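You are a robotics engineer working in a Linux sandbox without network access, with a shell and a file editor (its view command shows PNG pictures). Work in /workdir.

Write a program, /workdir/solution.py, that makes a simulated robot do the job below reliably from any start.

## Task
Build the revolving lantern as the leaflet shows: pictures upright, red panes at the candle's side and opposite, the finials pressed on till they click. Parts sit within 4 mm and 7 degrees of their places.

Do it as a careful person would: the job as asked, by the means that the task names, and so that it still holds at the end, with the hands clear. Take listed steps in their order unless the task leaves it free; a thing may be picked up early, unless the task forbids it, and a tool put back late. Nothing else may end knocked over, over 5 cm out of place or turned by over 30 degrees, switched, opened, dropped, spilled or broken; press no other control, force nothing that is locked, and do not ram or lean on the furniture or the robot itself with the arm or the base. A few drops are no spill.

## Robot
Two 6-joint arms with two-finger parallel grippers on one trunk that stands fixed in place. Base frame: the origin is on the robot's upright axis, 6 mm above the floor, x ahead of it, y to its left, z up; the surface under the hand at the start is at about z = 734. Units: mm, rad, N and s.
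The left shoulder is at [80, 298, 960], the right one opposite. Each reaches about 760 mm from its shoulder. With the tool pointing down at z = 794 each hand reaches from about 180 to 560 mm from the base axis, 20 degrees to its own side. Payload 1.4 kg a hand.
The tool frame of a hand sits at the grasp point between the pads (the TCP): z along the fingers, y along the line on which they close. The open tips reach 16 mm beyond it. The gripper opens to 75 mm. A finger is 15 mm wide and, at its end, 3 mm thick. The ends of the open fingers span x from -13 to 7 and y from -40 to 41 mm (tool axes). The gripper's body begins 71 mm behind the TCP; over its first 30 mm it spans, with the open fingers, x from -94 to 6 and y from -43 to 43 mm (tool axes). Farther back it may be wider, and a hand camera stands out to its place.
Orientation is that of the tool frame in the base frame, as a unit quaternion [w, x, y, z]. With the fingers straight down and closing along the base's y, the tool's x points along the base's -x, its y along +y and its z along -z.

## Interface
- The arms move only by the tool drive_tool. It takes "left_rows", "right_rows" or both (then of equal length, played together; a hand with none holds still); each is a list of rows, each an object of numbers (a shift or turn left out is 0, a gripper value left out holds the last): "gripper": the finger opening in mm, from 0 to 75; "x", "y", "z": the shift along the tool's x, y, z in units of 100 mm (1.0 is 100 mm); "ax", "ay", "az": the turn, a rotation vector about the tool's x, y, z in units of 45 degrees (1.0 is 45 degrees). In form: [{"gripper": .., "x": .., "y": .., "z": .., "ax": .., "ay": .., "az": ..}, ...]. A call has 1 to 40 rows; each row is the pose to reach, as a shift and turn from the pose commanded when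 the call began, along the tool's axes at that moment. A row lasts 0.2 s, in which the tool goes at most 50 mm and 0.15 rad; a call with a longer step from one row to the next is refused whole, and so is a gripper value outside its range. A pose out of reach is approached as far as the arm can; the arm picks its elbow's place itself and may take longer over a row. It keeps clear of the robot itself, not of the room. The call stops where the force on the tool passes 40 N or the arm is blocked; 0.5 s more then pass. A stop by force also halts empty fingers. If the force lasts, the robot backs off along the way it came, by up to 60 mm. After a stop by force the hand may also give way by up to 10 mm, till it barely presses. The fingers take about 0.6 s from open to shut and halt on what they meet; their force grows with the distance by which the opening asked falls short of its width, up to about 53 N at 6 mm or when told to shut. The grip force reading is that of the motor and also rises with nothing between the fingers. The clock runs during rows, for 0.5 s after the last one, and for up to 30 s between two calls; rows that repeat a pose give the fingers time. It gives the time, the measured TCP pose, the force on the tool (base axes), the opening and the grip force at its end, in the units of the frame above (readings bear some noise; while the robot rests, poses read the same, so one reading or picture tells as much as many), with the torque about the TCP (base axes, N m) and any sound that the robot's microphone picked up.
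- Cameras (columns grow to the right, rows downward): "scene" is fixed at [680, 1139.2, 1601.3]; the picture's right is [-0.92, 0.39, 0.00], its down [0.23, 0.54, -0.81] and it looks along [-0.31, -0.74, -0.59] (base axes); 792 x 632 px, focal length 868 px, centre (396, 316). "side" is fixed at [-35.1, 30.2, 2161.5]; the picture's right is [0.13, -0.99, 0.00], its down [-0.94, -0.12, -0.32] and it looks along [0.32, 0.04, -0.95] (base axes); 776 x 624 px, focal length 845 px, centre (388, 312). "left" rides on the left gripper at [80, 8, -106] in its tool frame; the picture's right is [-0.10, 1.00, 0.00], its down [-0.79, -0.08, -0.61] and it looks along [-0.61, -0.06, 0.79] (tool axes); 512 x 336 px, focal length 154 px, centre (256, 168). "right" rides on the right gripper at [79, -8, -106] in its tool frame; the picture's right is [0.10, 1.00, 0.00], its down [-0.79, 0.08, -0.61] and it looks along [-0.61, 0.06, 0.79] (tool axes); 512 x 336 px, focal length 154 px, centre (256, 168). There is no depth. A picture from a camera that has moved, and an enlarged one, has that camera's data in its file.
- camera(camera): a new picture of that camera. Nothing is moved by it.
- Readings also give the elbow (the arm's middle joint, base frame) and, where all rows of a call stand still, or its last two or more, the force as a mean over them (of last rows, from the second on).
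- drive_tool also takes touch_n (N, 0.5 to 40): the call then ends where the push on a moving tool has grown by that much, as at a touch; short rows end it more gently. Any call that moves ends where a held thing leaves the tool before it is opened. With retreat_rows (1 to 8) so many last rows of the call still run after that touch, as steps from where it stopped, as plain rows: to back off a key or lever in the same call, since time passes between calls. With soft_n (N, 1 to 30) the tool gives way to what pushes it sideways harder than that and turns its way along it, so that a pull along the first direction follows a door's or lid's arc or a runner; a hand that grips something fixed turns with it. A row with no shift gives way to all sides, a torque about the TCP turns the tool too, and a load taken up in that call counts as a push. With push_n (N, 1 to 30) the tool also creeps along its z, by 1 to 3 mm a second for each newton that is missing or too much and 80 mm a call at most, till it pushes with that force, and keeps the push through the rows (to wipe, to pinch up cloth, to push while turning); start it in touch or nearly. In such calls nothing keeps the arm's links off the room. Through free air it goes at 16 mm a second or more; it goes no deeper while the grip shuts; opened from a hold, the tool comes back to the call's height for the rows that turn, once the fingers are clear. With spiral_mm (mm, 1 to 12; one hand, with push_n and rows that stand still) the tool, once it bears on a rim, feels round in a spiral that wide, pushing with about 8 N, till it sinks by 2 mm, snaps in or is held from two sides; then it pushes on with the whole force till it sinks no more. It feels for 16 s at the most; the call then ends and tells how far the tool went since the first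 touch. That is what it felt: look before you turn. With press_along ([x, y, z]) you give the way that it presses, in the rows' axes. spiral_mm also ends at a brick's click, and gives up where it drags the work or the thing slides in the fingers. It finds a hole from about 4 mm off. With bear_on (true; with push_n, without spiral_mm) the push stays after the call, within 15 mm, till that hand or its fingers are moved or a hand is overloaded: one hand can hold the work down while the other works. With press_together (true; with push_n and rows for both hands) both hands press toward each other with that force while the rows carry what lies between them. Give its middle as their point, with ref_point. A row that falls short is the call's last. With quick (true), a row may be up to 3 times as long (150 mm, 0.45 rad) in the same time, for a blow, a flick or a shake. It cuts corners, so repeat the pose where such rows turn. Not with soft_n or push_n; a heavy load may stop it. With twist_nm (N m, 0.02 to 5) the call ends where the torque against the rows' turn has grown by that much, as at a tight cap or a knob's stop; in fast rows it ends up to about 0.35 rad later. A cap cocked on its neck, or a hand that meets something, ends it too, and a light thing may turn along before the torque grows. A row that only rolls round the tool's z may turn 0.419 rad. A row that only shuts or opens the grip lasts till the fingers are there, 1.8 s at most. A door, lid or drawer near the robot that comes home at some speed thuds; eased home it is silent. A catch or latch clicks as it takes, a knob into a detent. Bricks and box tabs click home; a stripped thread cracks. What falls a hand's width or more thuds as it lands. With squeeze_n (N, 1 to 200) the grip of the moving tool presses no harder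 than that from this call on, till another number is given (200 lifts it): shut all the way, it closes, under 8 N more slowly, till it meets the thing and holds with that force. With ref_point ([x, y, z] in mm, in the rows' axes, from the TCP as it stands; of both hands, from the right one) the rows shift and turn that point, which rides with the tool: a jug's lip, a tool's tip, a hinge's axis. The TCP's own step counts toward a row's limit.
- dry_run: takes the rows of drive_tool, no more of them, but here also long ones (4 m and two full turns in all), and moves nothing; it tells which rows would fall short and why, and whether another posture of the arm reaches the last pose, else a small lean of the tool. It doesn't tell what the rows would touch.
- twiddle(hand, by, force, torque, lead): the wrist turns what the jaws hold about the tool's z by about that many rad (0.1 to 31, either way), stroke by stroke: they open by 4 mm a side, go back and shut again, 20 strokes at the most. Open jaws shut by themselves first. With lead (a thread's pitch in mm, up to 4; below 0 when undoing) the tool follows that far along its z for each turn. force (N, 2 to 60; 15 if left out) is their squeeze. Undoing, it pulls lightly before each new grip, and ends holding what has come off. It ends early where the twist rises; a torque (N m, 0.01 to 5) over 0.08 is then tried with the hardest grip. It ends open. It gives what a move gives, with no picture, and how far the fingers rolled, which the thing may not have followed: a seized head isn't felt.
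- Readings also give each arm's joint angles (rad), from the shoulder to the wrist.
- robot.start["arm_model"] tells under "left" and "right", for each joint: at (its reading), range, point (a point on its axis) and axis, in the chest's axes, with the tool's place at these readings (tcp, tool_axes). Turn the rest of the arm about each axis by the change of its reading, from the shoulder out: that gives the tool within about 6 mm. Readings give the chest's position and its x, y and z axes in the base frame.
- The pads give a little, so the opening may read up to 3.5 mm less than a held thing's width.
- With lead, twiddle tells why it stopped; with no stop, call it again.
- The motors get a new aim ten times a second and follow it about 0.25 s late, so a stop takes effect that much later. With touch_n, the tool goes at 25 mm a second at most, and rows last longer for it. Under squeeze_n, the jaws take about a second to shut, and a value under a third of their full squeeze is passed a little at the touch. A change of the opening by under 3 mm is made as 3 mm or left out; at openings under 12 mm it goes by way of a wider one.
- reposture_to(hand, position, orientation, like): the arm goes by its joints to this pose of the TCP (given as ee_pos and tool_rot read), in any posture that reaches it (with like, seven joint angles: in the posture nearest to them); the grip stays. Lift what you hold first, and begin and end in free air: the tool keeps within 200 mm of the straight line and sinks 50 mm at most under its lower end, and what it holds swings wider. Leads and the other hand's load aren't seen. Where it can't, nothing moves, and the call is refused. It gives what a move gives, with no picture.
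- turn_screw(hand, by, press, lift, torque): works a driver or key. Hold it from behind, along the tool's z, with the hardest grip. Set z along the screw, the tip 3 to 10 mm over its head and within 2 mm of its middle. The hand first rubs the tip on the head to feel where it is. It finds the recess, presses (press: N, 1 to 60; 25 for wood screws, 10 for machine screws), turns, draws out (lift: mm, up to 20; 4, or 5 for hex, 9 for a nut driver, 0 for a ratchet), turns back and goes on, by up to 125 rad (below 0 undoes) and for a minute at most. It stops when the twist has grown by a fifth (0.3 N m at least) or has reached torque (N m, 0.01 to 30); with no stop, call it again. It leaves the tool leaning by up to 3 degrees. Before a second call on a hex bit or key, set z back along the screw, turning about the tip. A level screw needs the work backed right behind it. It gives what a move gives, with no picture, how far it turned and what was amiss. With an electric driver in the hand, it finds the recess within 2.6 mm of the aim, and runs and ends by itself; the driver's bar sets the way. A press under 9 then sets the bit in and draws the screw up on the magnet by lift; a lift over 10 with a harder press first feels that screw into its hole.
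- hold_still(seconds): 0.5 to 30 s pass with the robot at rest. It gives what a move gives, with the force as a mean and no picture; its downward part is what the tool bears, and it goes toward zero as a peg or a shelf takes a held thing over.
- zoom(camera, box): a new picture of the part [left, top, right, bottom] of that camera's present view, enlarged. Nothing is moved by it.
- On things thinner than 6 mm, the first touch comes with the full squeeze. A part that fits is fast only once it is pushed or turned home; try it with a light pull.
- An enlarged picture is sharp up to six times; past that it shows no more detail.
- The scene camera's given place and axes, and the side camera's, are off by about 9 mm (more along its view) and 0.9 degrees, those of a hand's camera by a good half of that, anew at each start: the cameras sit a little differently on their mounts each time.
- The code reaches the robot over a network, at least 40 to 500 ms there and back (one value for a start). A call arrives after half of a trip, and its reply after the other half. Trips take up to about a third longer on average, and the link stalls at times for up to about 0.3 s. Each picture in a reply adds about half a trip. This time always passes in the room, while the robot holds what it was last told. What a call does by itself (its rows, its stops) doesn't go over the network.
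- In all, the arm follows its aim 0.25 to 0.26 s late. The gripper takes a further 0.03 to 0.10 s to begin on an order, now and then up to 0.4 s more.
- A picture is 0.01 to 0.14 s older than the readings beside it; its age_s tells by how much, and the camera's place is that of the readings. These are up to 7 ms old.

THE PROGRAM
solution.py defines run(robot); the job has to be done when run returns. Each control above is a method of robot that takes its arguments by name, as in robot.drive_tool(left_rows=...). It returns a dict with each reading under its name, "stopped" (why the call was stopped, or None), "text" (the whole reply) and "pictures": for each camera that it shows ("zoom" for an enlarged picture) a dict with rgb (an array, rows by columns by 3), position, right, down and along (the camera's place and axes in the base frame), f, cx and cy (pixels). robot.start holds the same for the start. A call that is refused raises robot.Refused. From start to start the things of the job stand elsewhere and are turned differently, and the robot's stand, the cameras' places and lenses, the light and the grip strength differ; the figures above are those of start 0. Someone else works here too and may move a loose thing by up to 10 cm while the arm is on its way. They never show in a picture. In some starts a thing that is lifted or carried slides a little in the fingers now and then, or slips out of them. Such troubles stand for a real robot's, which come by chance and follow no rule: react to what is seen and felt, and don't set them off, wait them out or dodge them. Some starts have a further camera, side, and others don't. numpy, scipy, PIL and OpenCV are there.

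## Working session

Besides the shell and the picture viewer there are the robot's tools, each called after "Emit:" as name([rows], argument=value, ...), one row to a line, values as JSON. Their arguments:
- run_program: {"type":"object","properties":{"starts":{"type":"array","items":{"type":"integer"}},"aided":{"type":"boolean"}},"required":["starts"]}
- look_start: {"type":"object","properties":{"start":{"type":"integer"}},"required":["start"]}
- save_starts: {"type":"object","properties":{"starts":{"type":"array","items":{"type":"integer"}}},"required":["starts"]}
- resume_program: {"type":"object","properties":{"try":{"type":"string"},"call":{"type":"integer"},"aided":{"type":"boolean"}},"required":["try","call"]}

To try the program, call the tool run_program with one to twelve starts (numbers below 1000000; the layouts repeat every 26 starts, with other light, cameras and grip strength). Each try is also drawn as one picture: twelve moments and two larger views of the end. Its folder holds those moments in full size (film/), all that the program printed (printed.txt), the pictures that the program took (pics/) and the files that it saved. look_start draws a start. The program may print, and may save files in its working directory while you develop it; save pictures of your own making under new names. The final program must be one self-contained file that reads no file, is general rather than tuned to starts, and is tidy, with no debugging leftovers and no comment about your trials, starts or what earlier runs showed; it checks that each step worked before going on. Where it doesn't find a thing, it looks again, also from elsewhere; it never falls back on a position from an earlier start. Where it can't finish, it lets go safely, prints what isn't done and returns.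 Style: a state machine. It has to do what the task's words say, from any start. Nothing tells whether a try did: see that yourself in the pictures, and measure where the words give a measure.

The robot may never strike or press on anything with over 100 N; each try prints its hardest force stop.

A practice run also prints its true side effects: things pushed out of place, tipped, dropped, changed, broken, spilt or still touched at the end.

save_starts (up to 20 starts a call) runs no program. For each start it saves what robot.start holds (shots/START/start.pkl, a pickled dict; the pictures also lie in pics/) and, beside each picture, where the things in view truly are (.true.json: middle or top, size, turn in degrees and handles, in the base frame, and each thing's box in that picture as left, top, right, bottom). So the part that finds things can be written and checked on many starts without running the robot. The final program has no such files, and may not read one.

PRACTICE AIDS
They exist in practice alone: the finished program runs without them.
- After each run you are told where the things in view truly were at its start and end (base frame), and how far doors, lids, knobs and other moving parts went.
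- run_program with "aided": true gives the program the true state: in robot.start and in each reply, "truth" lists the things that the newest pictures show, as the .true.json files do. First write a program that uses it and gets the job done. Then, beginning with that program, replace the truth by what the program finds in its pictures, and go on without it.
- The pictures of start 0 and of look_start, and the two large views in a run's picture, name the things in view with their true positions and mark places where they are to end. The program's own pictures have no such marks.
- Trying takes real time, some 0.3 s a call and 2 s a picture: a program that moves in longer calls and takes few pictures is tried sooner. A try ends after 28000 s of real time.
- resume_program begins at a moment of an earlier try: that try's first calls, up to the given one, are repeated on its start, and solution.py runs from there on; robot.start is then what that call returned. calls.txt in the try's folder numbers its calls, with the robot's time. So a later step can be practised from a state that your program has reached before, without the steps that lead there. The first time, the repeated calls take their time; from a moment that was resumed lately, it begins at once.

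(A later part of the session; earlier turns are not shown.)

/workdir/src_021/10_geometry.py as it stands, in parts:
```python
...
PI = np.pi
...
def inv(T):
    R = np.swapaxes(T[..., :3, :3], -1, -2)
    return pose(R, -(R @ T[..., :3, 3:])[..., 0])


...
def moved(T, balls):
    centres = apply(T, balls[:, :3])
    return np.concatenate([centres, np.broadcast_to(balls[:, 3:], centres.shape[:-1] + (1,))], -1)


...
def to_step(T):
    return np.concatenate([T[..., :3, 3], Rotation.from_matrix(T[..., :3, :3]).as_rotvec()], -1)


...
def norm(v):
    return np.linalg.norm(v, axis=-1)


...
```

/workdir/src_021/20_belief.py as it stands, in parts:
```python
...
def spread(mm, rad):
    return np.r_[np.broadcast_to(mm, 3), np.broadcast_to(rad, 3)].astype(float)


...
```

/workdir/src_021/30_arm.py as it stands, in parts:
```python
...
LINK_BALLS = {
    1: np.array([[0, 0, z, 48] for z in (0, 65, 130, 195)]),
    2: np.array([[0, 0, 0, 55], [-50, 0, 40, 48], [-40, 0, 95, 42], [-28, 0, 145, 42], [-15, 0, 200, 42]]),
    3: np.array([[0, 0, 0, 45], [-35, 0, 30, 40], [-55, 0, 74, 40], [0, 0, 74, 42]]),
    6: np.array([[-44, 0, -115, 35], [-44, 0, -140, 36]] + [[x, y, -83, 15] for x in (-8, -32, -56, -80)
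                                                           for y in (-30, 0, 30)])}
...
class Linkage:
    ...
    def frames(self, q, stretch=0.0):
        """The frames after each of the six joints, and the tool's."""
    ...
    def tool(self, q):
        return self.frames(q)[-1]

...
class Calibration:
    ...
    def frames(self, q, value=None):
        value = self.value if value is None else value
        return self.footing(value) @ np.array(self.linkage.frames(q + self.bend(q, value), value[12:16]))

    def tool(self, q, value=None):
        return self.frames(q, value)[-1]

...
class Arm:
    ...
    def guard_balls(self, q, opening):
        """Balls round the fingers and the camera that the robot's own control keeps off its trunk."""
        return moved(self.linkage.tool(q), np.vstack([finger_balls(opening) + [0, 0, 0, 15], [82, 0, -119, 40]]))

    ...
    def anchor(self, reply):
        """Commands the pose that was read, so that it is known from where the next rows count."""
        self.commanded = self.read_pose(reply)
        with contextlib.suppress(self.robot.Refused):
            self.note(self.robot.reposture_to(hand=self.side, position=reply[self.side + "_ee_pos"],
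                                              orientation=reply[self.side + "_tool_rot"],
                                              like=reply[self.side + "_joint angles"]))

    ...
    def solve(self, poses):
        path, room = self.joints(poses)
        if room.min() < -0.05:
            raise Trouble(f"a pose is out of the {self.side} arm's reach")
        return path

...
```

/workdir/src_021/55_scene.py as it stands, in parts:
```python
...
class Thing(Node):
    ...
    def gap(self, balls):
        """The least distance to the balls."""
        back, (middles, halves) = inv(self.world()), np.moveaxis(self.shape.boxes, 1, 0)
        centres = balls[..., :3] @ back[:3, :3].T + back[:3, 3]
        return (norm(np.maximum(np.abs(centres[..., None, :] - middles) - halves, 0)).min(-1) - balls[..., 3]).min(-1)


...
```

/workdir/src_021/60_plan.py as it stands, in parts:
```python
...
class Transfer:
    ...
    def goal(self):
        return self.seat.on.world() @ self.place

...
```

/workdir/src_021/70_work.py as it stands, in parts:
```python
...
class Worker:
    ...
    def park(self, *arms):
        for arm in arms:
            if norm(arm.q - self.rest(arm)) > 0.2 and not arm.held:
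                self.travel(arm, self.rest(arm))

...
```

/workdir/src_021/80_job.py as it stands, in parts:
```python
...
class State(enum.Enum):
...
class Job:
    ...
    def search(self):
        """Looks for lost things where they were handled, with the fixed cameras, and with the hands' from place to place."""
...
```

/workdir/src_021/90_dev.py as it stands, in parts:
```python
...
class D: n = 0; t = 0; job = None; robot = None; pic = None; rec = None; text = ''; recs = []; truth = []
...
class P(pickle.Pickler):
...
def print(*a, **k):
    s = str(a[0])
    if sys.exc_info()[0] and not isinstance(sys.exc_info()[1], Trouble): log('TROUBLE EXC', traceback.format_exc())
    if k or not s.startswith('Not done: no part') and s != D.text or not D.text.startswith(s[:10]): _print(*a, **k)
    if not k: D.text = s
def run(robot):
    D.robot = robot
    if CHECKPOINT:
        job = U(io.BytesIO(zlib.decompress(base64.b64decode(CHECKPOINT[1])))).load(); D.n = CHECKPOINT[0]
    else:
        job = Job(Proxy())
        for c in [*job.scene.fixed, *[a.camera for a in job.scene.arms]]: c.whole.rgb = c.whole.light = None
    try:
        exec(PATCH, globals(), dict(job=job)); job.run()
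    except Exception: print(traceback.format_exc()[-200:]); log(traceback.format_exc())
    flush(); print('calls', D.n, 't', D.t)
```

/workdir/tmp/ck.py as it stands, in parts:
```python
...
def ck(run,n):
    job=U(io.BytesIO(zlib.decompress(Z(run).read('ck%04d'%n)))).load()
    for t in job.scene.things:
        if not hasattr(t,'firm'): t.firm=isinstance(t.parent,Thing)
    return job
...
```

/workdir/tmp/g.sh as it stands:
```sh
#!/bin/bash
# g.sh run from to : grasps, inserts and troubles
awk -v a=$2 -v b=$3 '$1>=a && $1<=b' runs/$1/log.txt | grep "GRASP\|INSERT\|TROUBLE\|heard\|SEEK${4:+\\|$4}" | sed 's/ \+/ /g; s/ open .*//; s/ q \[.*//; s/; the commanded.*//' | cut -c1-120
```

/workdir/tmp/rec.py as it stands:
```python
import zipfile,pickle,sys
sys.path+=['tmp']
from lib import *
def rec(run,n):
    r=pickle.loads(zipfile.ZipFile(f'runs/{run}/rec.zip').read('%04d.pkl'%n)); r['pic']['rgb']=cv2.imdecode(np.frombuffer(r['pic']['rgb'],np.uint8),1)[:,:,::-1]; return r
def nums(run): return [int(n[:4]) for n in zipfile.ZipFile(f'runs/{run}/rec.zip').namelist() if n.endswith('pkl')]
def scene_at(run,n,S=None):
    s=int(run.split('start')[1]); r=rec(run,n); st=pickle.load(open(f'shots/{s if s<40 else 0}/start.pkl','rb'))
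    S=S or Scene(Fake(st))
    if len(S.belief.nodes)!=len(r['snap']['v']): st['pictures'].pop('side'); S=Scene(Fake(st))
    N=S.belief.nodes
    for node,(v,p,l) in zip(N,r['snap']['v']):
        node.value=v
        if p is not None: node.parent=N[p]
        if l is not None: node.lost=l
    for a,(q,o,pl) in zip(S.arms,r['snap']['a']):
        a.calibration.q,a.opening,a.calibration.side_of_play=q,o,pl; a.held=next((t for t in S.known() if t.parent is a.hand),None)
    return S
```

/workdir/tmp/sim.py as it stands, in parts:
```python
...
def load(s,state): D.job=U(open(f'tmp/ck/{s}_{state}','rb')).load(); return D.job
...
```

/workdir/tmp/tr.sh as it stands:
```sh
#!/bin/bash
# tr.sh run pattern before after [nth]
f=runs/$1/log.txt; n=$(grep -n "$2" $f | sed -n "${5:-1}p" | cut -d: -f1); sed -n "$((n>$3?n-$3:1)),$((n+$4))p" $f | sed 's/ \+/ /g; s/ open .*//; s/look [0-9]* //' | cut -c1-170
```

View /workdir/tmp/a.png

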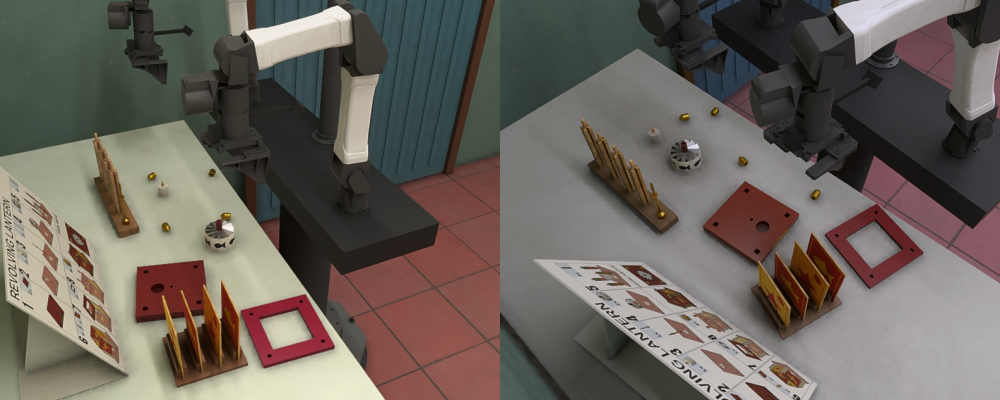

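```bash
cd /workdir && cat > tmp/p1.py <<'E'
S=job.scene; arm=S.arms[1]; L=arm.linkage; rng=np.random.default_rng(0)
for a in S.arms: a.anchor(job.robot.start)
job.worker.park(S.arms[0])
q=rng.uniform([-0.3,-0.3,0.6,0.2,-1.3,-2],[1.7,1.5,2.4,1.55,1.3,2],(150000,6)); q=q[((q>L.low+.05)&(q<L.high-.05)).all(1)]
T=L.tool(q); q=q[(T[:,2,2]<-.15)&(T[:,0,3]>190)&(T[:,2,3]>735)&(T[:,2,3]<1100)]
F=L.frames(q); B=np.concatenate([moved(F[k],b) for k,b in LINK_BALLS.items()],-2)[:,4:]
g=S.trunk.gap(B[:,:,None]); ok=(S.trunk.gap(arm.guard_balls(q,75))>5)&(g.min(1)>-5)&(g.min(1)<35)
q,g=q[ok][:500],g[ok][:500]; out=[]
for k in range(len(q)):
    steps=to_step(inv(arm.commanded)@L.tool(np.array([q[k]+[0,-.5,0,0,0,0],q[k]])))/spread(100,PI/4)
    try: t=D.robot.dry_run(right_rows=[dict(zip(("x","y","z","ax","ay","az"),map(float,s))) for s in steps])['text']
    except D.robot.Refused as e: t='REF'
    out.append(t)
pickle.dump((q,g,out),open('dry.pkl','wb')); job.state=State.DONE
E
PATCH="$(cat tmp/p1.py)" ./build.py dev; sed -i 's/exec(PATCH, globals(), dict(job=job))/exec(PATCH, dict(globals(), job=job))/' src/90_dev.py; PATCH="$(cat tmp/p1.py)" ./build.py dev
```

```text
2800 lines
2800 lines
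```

Emit:
run_program(starts=[15], aided=true)

```text
start 15: the program ran to its end; ended at 61 s after 503 calls; force stops 0; side effects: none; picture: runs/022_start15/film.png
truly, at the start (base frame, mm): lantern base middle [473.0, 100.0, 743.0], turned -167.0 degrees; lantern post middle [625.0, -89.0, 822.0], turned -83.0 degrees; lantern post middle [631.0, -144.0, 822.0], turned -83.0 degrees; lantern post middle [638.0, -199.0, 822.0], turned -83.0 degrees; lantern post middle [644.0, -253.0, 822.0], turned -83.0 degrees; lantern pane middle [462.0, 296.0, 802.0], turned -100.0 degrees; lantern pane middle [497.0, 290.0, 802.0], turned -100.0 degrees; lantern pane middle [536.0, 283.0, 802.0], turned -100.0 degrees; lantern pane middle [572.0, 277.0, 802.0], turned -100.0 degrees; battery candle middle [496.0, -251.0, 756.0], turned 119.0 degrees; spindle middle [619.0, -35.0, 810.0], turned -83.0 degrees; vane wheel middle [476.0, -141.0, 766.0], turned 47.0 degrees; top frame middle [309.0, 311.0, 738.0], turned 171.0 degrees; finial middle [311.0, 140.0, 742.0], turned 15.0 degrees; finial middle [376.0, -48.0, 742.0], turned 89.0 degrees; finial middle [321.0, -225.0, 742.0], turned 18.0 degrees
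truly, at the end (base frame, mm): lantern base middle [473.0, 100.0, 743.0], turned -167.0 degrees; lantern post middle [625.0, -89.0, 822.0], turned -83.0 degrees; lantern post middle [631.0, -144.0, 822.0], turned -83.0 degrees; lantern post middle [638.0, -199.0, 822.0], turned -83.0 degrees; lantern post middle [644.0, -253.0, 822.0], turned -83.0 degrees; lantern pane middle [462.0, 296.0, 802.0], turned -100.0 degrees; lantern pane middle [497.0, 290.0, 802.0], turned -100.0 degrees; lantern pane middle [536.0, 283.0, 802.0], turned -100.0 degrees; lantern pane middle [572.0, 277.0, 802.0], turned -100.0 degrees; battery candle middle [496.0, -251.0, 756.0], turned 119.0 degrees; spindle middle [619.0, -35.0, 810.0], turned -83.0 degrees; vane wheel middle [476.0, -141.0, 766.0], turned 47.0 degrees; top frame middle [309.0, 311.0, 738.0], turned 171.0 degrees; finial middle [311.0, 140.0, 742.0], turned 15.0 degrees; finial middle [376.0, -48.0, 742.0], turned 89.0 degrees; finial middle [321.0, -225.0, 742.0], turned 18.0 degrees
calls 3 t 5.6
```

```bash
cd /workdir && cat > tmp/w5.py <<'E'
exec(open('tmp/ck.py').read())
np.set_printoptions(precision=2,suppress=True,linewidth=180)
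q,g,out=pickle.load(open('runs/022_start15/dry.pkl','rb'))
bad=np.array([bool(re.search(r"row 2[^)]*meet",t)) for t in out]); print(bad.sum(),len(bad),[t[:150] for t in out if 'meet' in t][:1])
job=ck('021_start15',585); S=job.scene; arm=S.arms[1]; L=arm.linkage
def balls(q): F=L.frames(q); return np.concatenate([moved(F[k],b) for k,b in LINK_BALLS.items()],-2)[...,4:,:]
B=balls(q); k=g.argmin(1); m=g.min(1); P=B[np.arange(len(q)),k]
slab=np.abs(norm(np.maximum(P[:,[0,2]]-[155,843],0))-P[:,3]-m)<.1
for sl in True,False:
 for j in np.unique(k):
  s=(k==j)&(slab==sl)
  if s.any(): print('slab' if sl else 'pole',j,s.sum(),'bad max',np.sort(m[s&bad])[-3:].round(),'ok min',np.sort(m[s&~bad])[:3].round())
qq=arm.solve(job.plan.goal()@job.plan.grip); print(S.trunk.gap(balls(qq)[:,None]).round(),S.trunk.gap(arm.guard_balls(qq,17)),arm.guard_balls(qq,17)[-1])
E
python3 tmp/w5.py
```

```text
28 500 ['right hand would fall short: row 2 (row 2: the arm would meet the other arm; short by 205.0 mm and 0.419 rad; no clear posture reaches the last pose f']
slab 5 4 bad max [-4.] ok min [-4. 22. 31.]
slab 7 15 bad max [-4.  6.] ok min [-2.  3.  4.]
slab 8 96 bad max [-1.  1.  7.] ok min [-4. -4.  1.]
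slab 9 3 bad max [] ok min [ 7. 17. 29.]
slab 10 6 bad max [-4.] ok min [ 8. 15. 19.]
slab 13 5 bad max [] ok min [13. 15. 19.]
slab 20 11 bad max [10.] ok min [3. 6. 9.]
slab 21 3 bad max [12.] ok min [18. 35.]
slab 22 32 bad max [10. 13. 16.] ok min [ 2. 12. 15.]
pole 0 9 bad max [4. 7.] ok min [19. 20. 31.]
pole 1 42 bad max [15. 19. 34.] ok min [-2. -2.  6.]
pole 2 47 bad max [0. 7.] ok min [-4. -0.  2.]
pole 3 44 bad max [] ok min [-4. -4.  2.]
pole 4 41 bad max [] ok min [-5. -5.  0.]
pole 5 58 bad max [] ok min [-4. -4. -4.]
pole 6 16 bad max [] ok min [-3. -1.  2.]
pole 7 28 bad max [] ok min [-1. -1. -0.]
pole 8 28 bad max [-3.] ok min [-0.  1.  5.]
pole 13 2 bad max [] ok min [24. 33.]
pole 20 2 bad max [] ok min [26. 27.]
pole 22 8 bad max [] ok min [20. 21. 22.]
[24. 20. 32. 39. 61. 78. 55. 34. 44. 34. 40. 94. 89. 84. 71. 66. 60. 49. 43. 37. 28. 21. 14.] 22.067368984907382 [ 203.76   83.04 1029.67   40.  ]
```

```bash
cd /workdir && bash tmp/g.sh 021_start24 330 365; bash tmp/g.sh 021_start24 510 545; echo; bash tmp/g.sh 021_start33 95 130;  bash tmp/tr.sh 021_start33 "fingers don't get" 7 3; bash tmp/g.sh 021_start33 386 400; echo; bash tmp/tr.sh 021_start14 "fingers missed" 10 0; grep "^686 " runs/021_start14/log.txt; python3 tmp/show.py 021_start14 3 682 689 695
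```

```text
336 GRASP pane left [565.8 180.9 802.2] lean 40 cost 4.2
338 TROUBLE a pose is out of the left arm's reach
342 GRASP top frame left [411.6 225.9 738.4] lean 30 cost 5.2
350 TROUBLE stopped in row 7 (left hand): the held thing left the tool
361 GRASP top frame left [411.5 223.7 738.6] lean 30 cost 4.7
515 GRASP top frame right [555.7 -9.4 738.8] lean 30 cost 0.3
524 TROUBLE stopped in row 7 (right hand): the held thing left the tool
527 SEEK False ['!fram:40/2/2.8'] [360.9 31.1 883.3]
539 GRASP top frame right [556.5 -10.2 738.8] lean 30 cost 0.4

104 INSERT finial a free spot [340. 147. 743.9] lean 25
107 TROUBLE stopped in row 6 (right hand): the held thing left the tool
115 GRASP base left [539. 232.1 744.9] lean 20 cost 0.5
127 TROUBLE stopped in row 4 (left hand): the held thing left the tool
378 seen [-0.4 0.5 1.5|2 1 -9]
378 == FIT_POST t=572 cpu=97
381 GRASP post left [626.6 -17.1 826.5] lean 61 cost 9.8
382 glide l 1 [627. -17. 919.] off 10
383 l rack:100/1/0.5 post:87/0/0.4
384 stroke [-0.7 0.7 26.0|3 10 2] F [ 3. -1.6 0.1]
385 stroke [-3.0 0.5 -9.1|0 12 0] F [-4.7 1.5 0.2]
385 TROUBLE the fingers don't get to the post
385 == RECOVER t=582 cpu=98
385 == SEARCH t=582 cpu=98
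385 == INSPECT t=582 cpu=98
390 GRASP post right [627. -17.1 826.3] lean 75 cost 10.7

677 seen 
677 == FIT_FINIAL t=1003 cpu=176
680 GRASP finial right [ 297.6 -224.9 759.8] lean -8 cost 4.9
681 glide r 2 [ 296. -227. 814.] off 4
682 identify right fini:93/8/7.6* [ 299. -224.1 759.8]
683 stroke [-1.7 0.0 26.2|4 3 -1] F [ 0. -0.5 1.8]
684 stroke [-0.7 1.5 3.0|2 2 4] F [-0.3 0.4 0.8]
685 stroke [-0.9 0.9 -0.0|-0 5 3] F [-0.5 -0.1 -0.1]
686 grip 0 F [-0.3 -0.7 0.9]
687 grip 38 F [ 0.2 -0.1 0.8]
687 TROUBLE the fingers missed the finial
686   grip 0  F [-0.3 -0.7  0.9] open 0.0
```

View /workdir/tmp/a.png

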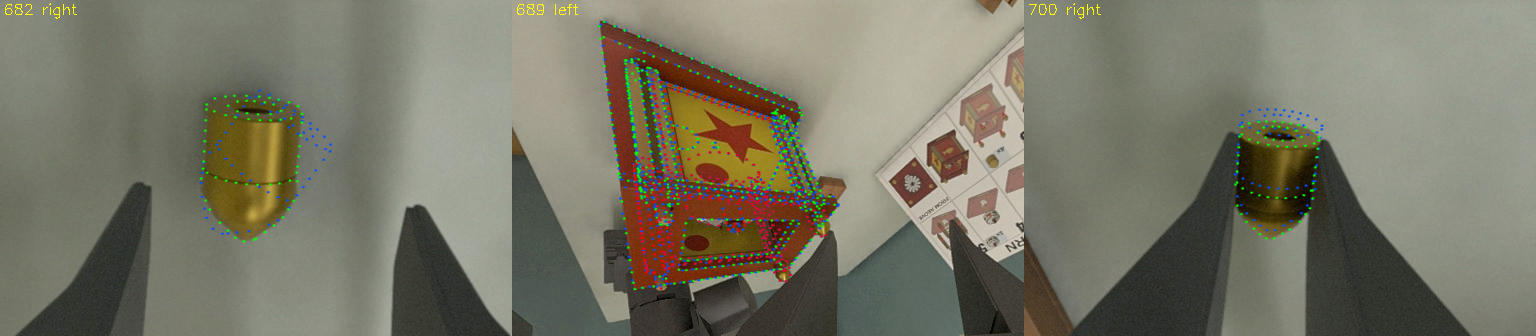

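```bash
cd /workdir && ls -la src && wc -l src/* && cat build.py
```

```text
total 172
drwxr-xr-x  2 agent agent  4096 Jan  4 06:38 .
drwxr-xr-x 12 agent agent  4096 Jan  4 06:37 ..
-rw-r--r--  1 agent agent  3608 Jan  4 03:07 10_geometry.py
-rw-r--r--  1 agent agent  2568 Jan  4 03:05 20_belief.py
-rw-r--r--  1 agent agent 16561 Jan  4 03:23 30_arm.py
-rw-r--r--  1 agent agent  5316 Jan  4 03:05 40_shape.py
-rw-r--r--  1 agent agent  5803 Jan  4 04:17 45_parts.py
-rw-r--r--  1 agent agent 12926 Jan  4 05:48 50_view.py
-rw-r--r--  1 agent agent 20424 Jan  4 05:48 55_scene.py
-rw-r--r--  1 agent agent 18174 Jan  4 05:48 60_plan.py
-rw-r--r--  1 agent agent 15327 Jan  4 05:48 70_work.py
-rw-r--r--  1 agent agent 28437 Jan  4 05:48 80_job.py
-rw-r--r--  1 agent agent  7661 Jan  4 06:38 90_dev.py
-rw-r--r--  1 agent agent  2663 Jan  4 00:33 kin.py
-rw-r--r--  1 agent agent  5728 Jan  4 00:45 vis0.py
   129 src/10_geometry.py
    69 src/20_belief.py
   333 src/30_arm.py
   127 src/40_shape.py
   137 src/45_parts.py
   238 src/50_view.py
   375 src/55_scene.py
   363 src/60_plan.py
   311 src/70_work.py
   573 src/80_job.py
   139 src/90_dev.py
    59 src/kin.py
   108 src/vis0.py
  2961 total
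#!/usr/bin/env python3
"""build.py final | dev [STOP_AT] [run-folder call] ; optional tmp/patch.py is exec'd with job"""
import sys,glob,zipfile,base64,os
s=''.join(open(f).read() for f in sorted(glob.glob('src/[1-8][0-9]_*.py')))
a=sys.argv[1:]
if a[0]=='dev':
    ck=None
    if len(a)>2: ck=(int(a[3]),base64.b64encode(zipfile.ZipFile(f'runs/{a[2]}/rec.zip').read('ck%04d'%int(a[3]))).decode())
    s+=open('src/90_dev.py').read()+'\nOFFLINE=False\nSTOP_AT=%r\nPATCH=%r\nCHECKPOINT=%r\n'%(a[1] if len(a)>1 else '',os.environ.get('PATCH',''),ck)
compile(s,'solution.py','exec'); open('solution.py','w').write(s); print(len(s.split('\n')),'lines')
```

```bash
cd /workdir && cat src/10_geometry.py src/20_belief.py
```

```text
"""Builds the revolving lantern.

Units are mm, rad, N and s. Poses are 4x4 matrices; most helpers also take stacks of them.

One Kalman filter holds the arms' calibration, the cameras' mounts and the pose of every thing.
It is fed by fitting the edges of the parts' models to enlarged pictures. While one hand fits a
part, the other hand's camera watches from the side. The job itself is the state machine in Job.
"""
import collections
import contextlib
import dataclasses
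import enum
import functools
import itertools
import typing

import cv2
import numpy as np
from scipy.sparse.csgraph import dijkstra
from scipy.spatial import ConvexHull
from scipy.spatial.distance import cdist
from scipy.spatial.transform import Rotation

PI = np.pi
UP = np.array([0.0, 0.0, 1.0])


class Trouble(Exception):
    """A step did not work."""


class NoWay(Trouble):
    """An arm can't get to where it is wanted."""


# ---------------------------------------------------------------- geometry

def pose(rotation=None, place=(0, 0, 0)):
    rotation = np.eye(3) if rotation is None else rotation
    place = np.asarray(place, float)
    T = np.zeros(np.broadcast_shapes(rotation.shape[:-2], place.shape[:-1]) + (4, 4))
    T[..., :3, :3], T[..., :3, 3], T[..., 3, 3] = rotation, place, 1
    return T


def shift(x=0.0, y=0.0, z=0.0):
    return pose(None, np.stack(np.broadcast_arrays(x, y, z), -1))


def turn(axis, angle):
    """A turn about the axis 'x', 'y' or 'z'."""
    k = "xyz".index(axis)
    i, j = (k + 1) % 3, (k + 2) % 3
    T = np.zeros(np.shape(angle) + (4, 4))
    T[..., k, k] = T[..., 3, 3] = 1
    T[..., i, i] = T[..., j, j] = np.cos(angle)
    T[..., j, i] = np.sin(angle)
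    T[..., i, j] = -T[..., j, i]
    return T


def inv(T):
    R = np.swapaxes(T[..., :3, :3], -1, -2)
    return pose(R, -(R @ T[..., :3, 3:])[..., 0])


def apply(T, points):
    points = np.asarray(points, float)
    if points.ndim == 1:
        return T[..., :3, :3] @ points + T[..., :3, 3]
    return points @ np.swapaxes(T[..., :3, :3], -1, -2) + T[..., None, :3, 3]


def moved(T, balls):
    centres = apply(T, balls[:, :3])
    return np.concatenate([centres, np.broadcast_to(balls[:, 3:], centres.shape[:-1] + (1,))], -1)


def from_step(step):
    """The pose for a shift and a rotation vector."""
    step = np.array(step, float)
    return pose(Rotation.from_rotvec(step[..., 3:]).as_matrix(), step[..., :3])


def to_step(T):
    return np.concatenate([T[..., :3, 3], Rotation.from_matrix(T[..., :3, :3]).as_rotvec()], -1)


def adjoint(T):
    """Takes a small step in T's own axes to the same step in the axes that T is given in."""
    R, A = T[:3, :3], np.zeros((6, 6))
    A[:3, :3] = A[3:, 3:] = R
    A[:3, 3:] = np.cross(T[:3, 3], R.T).T
    return A


def between(A, B, fractions):
    """Poses on the straight way from A to B."""
    return A @ from_step(np.multiply.outer(fractions, to_step(inv(A) @ B)))


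def norm(v):
    return np.linalg.norm(v, axis=-1)


def unit(v):
    return v / (norm(v)[..., None] + 1e-12)


def wrap(angle, period=2 * PI):
    return (angle + period / 2) % period - period / 2


def yaw_of(T):
    return np.arctan2(-T[..., 0, 1], T[..., 1, 1])


def tilt_of(T):
    return np.arccos(np.clip(T[..., 2, 2], -1, 1))


def grid(*axes):
    """All combinations of the values, as one flat array for each axis."""
    return [a.ravel() for a in np.meshgrid(*axes, indexing="ij")]


def pointing(heading, lean):
    """The tool with level jaws, its fingers leaning from straight down toward the heading."""
    return turn("z", heading) @ turn("y", PI - np.asarray(lean))


# ---------------------------------------------------------------- what is believed

class Belief:
    """The joint covariance of the errors of all nodes."""

    def __init__(self):
        self.nodes = []
        self.cov = np.zeros((0, 0))

    def add(self, node, sigma):
        n = len(self.cov)
        self.nodes.append(node)
        self.cov = np.pad(self.cov, (0, len(sigma)))
        self.cov[n:, n:] = np.diag(np.square(sigma))
        return slice(n, n + len(sigma))

    def save(self):
        return [node.value for node in self.nodes], self.cov.copy()

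    def restore(self, saved, step=None):
        self.cov = saved[1].copy()
        for node, value in zip(self.nodes, saved[0]):
            node.value = value if step is None else node.stepped(value, step[node.index])


def spread(mm, rad):
    return np.r_[np.broadcast_to(mm, 3), np.broadcast_to(rad, 3)].astype(float)


class Node:
    """A frame whose pose on its parent is uncertain."""

    def __init__(self, belief, parent, value, sigma):
        self.belief, self.parent, self.value = belief, parent, value
        self.index = belief.add(self, sigma)

    @staticmethod
    def stepped(value, step):
        return value @ from_step(step)

    def world(self):
        return self.value if self.parent is None else self.parent.world() @ self.value

    def motion(self):
        """How each error in the belief moves this frame, as small steps in the base frame."""
        M = np.zeros((6, len(self.belief.cov))) if self.parent is None else self.parent.motion()
        M[:, self.index] = adjoint(self.world())
        return M

    def put(self, parent, world, sigma, axes=None):
        """Forgets what was known and sets the frame on a parent."""
        self.parent, self.value = parent, inv(parent.world()) @ world
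        self.belief.cov[self.index] = self.belief.cov[:, self.index] = 0
        self.doubt(sigma, axes)

    def doubt(self, sigma, axes=None):
        """Adds uncertainty, given in some frame; by default upright axes at the node."""
        world = self.world()
        A = adjoint(inv(world) @ (shift(*world[:3, 3]) if axes is None else axes)) * sigma
        self.belief.cov[self.index, self.index] += A @ A.T

    def fade(self, keep, sigma):
        """Lets a passing error about zero partly give way to a new one."""
        self.value = from_step(to_step(self.value) * keep)
        self.belief.cov[self.index] *= keep
        self.belief.cov[:, self.index] *= keep
        self.belief.cov[self.index, self.index] += np.diag(sigma ** 2) * (1 - keep ** 2)
```

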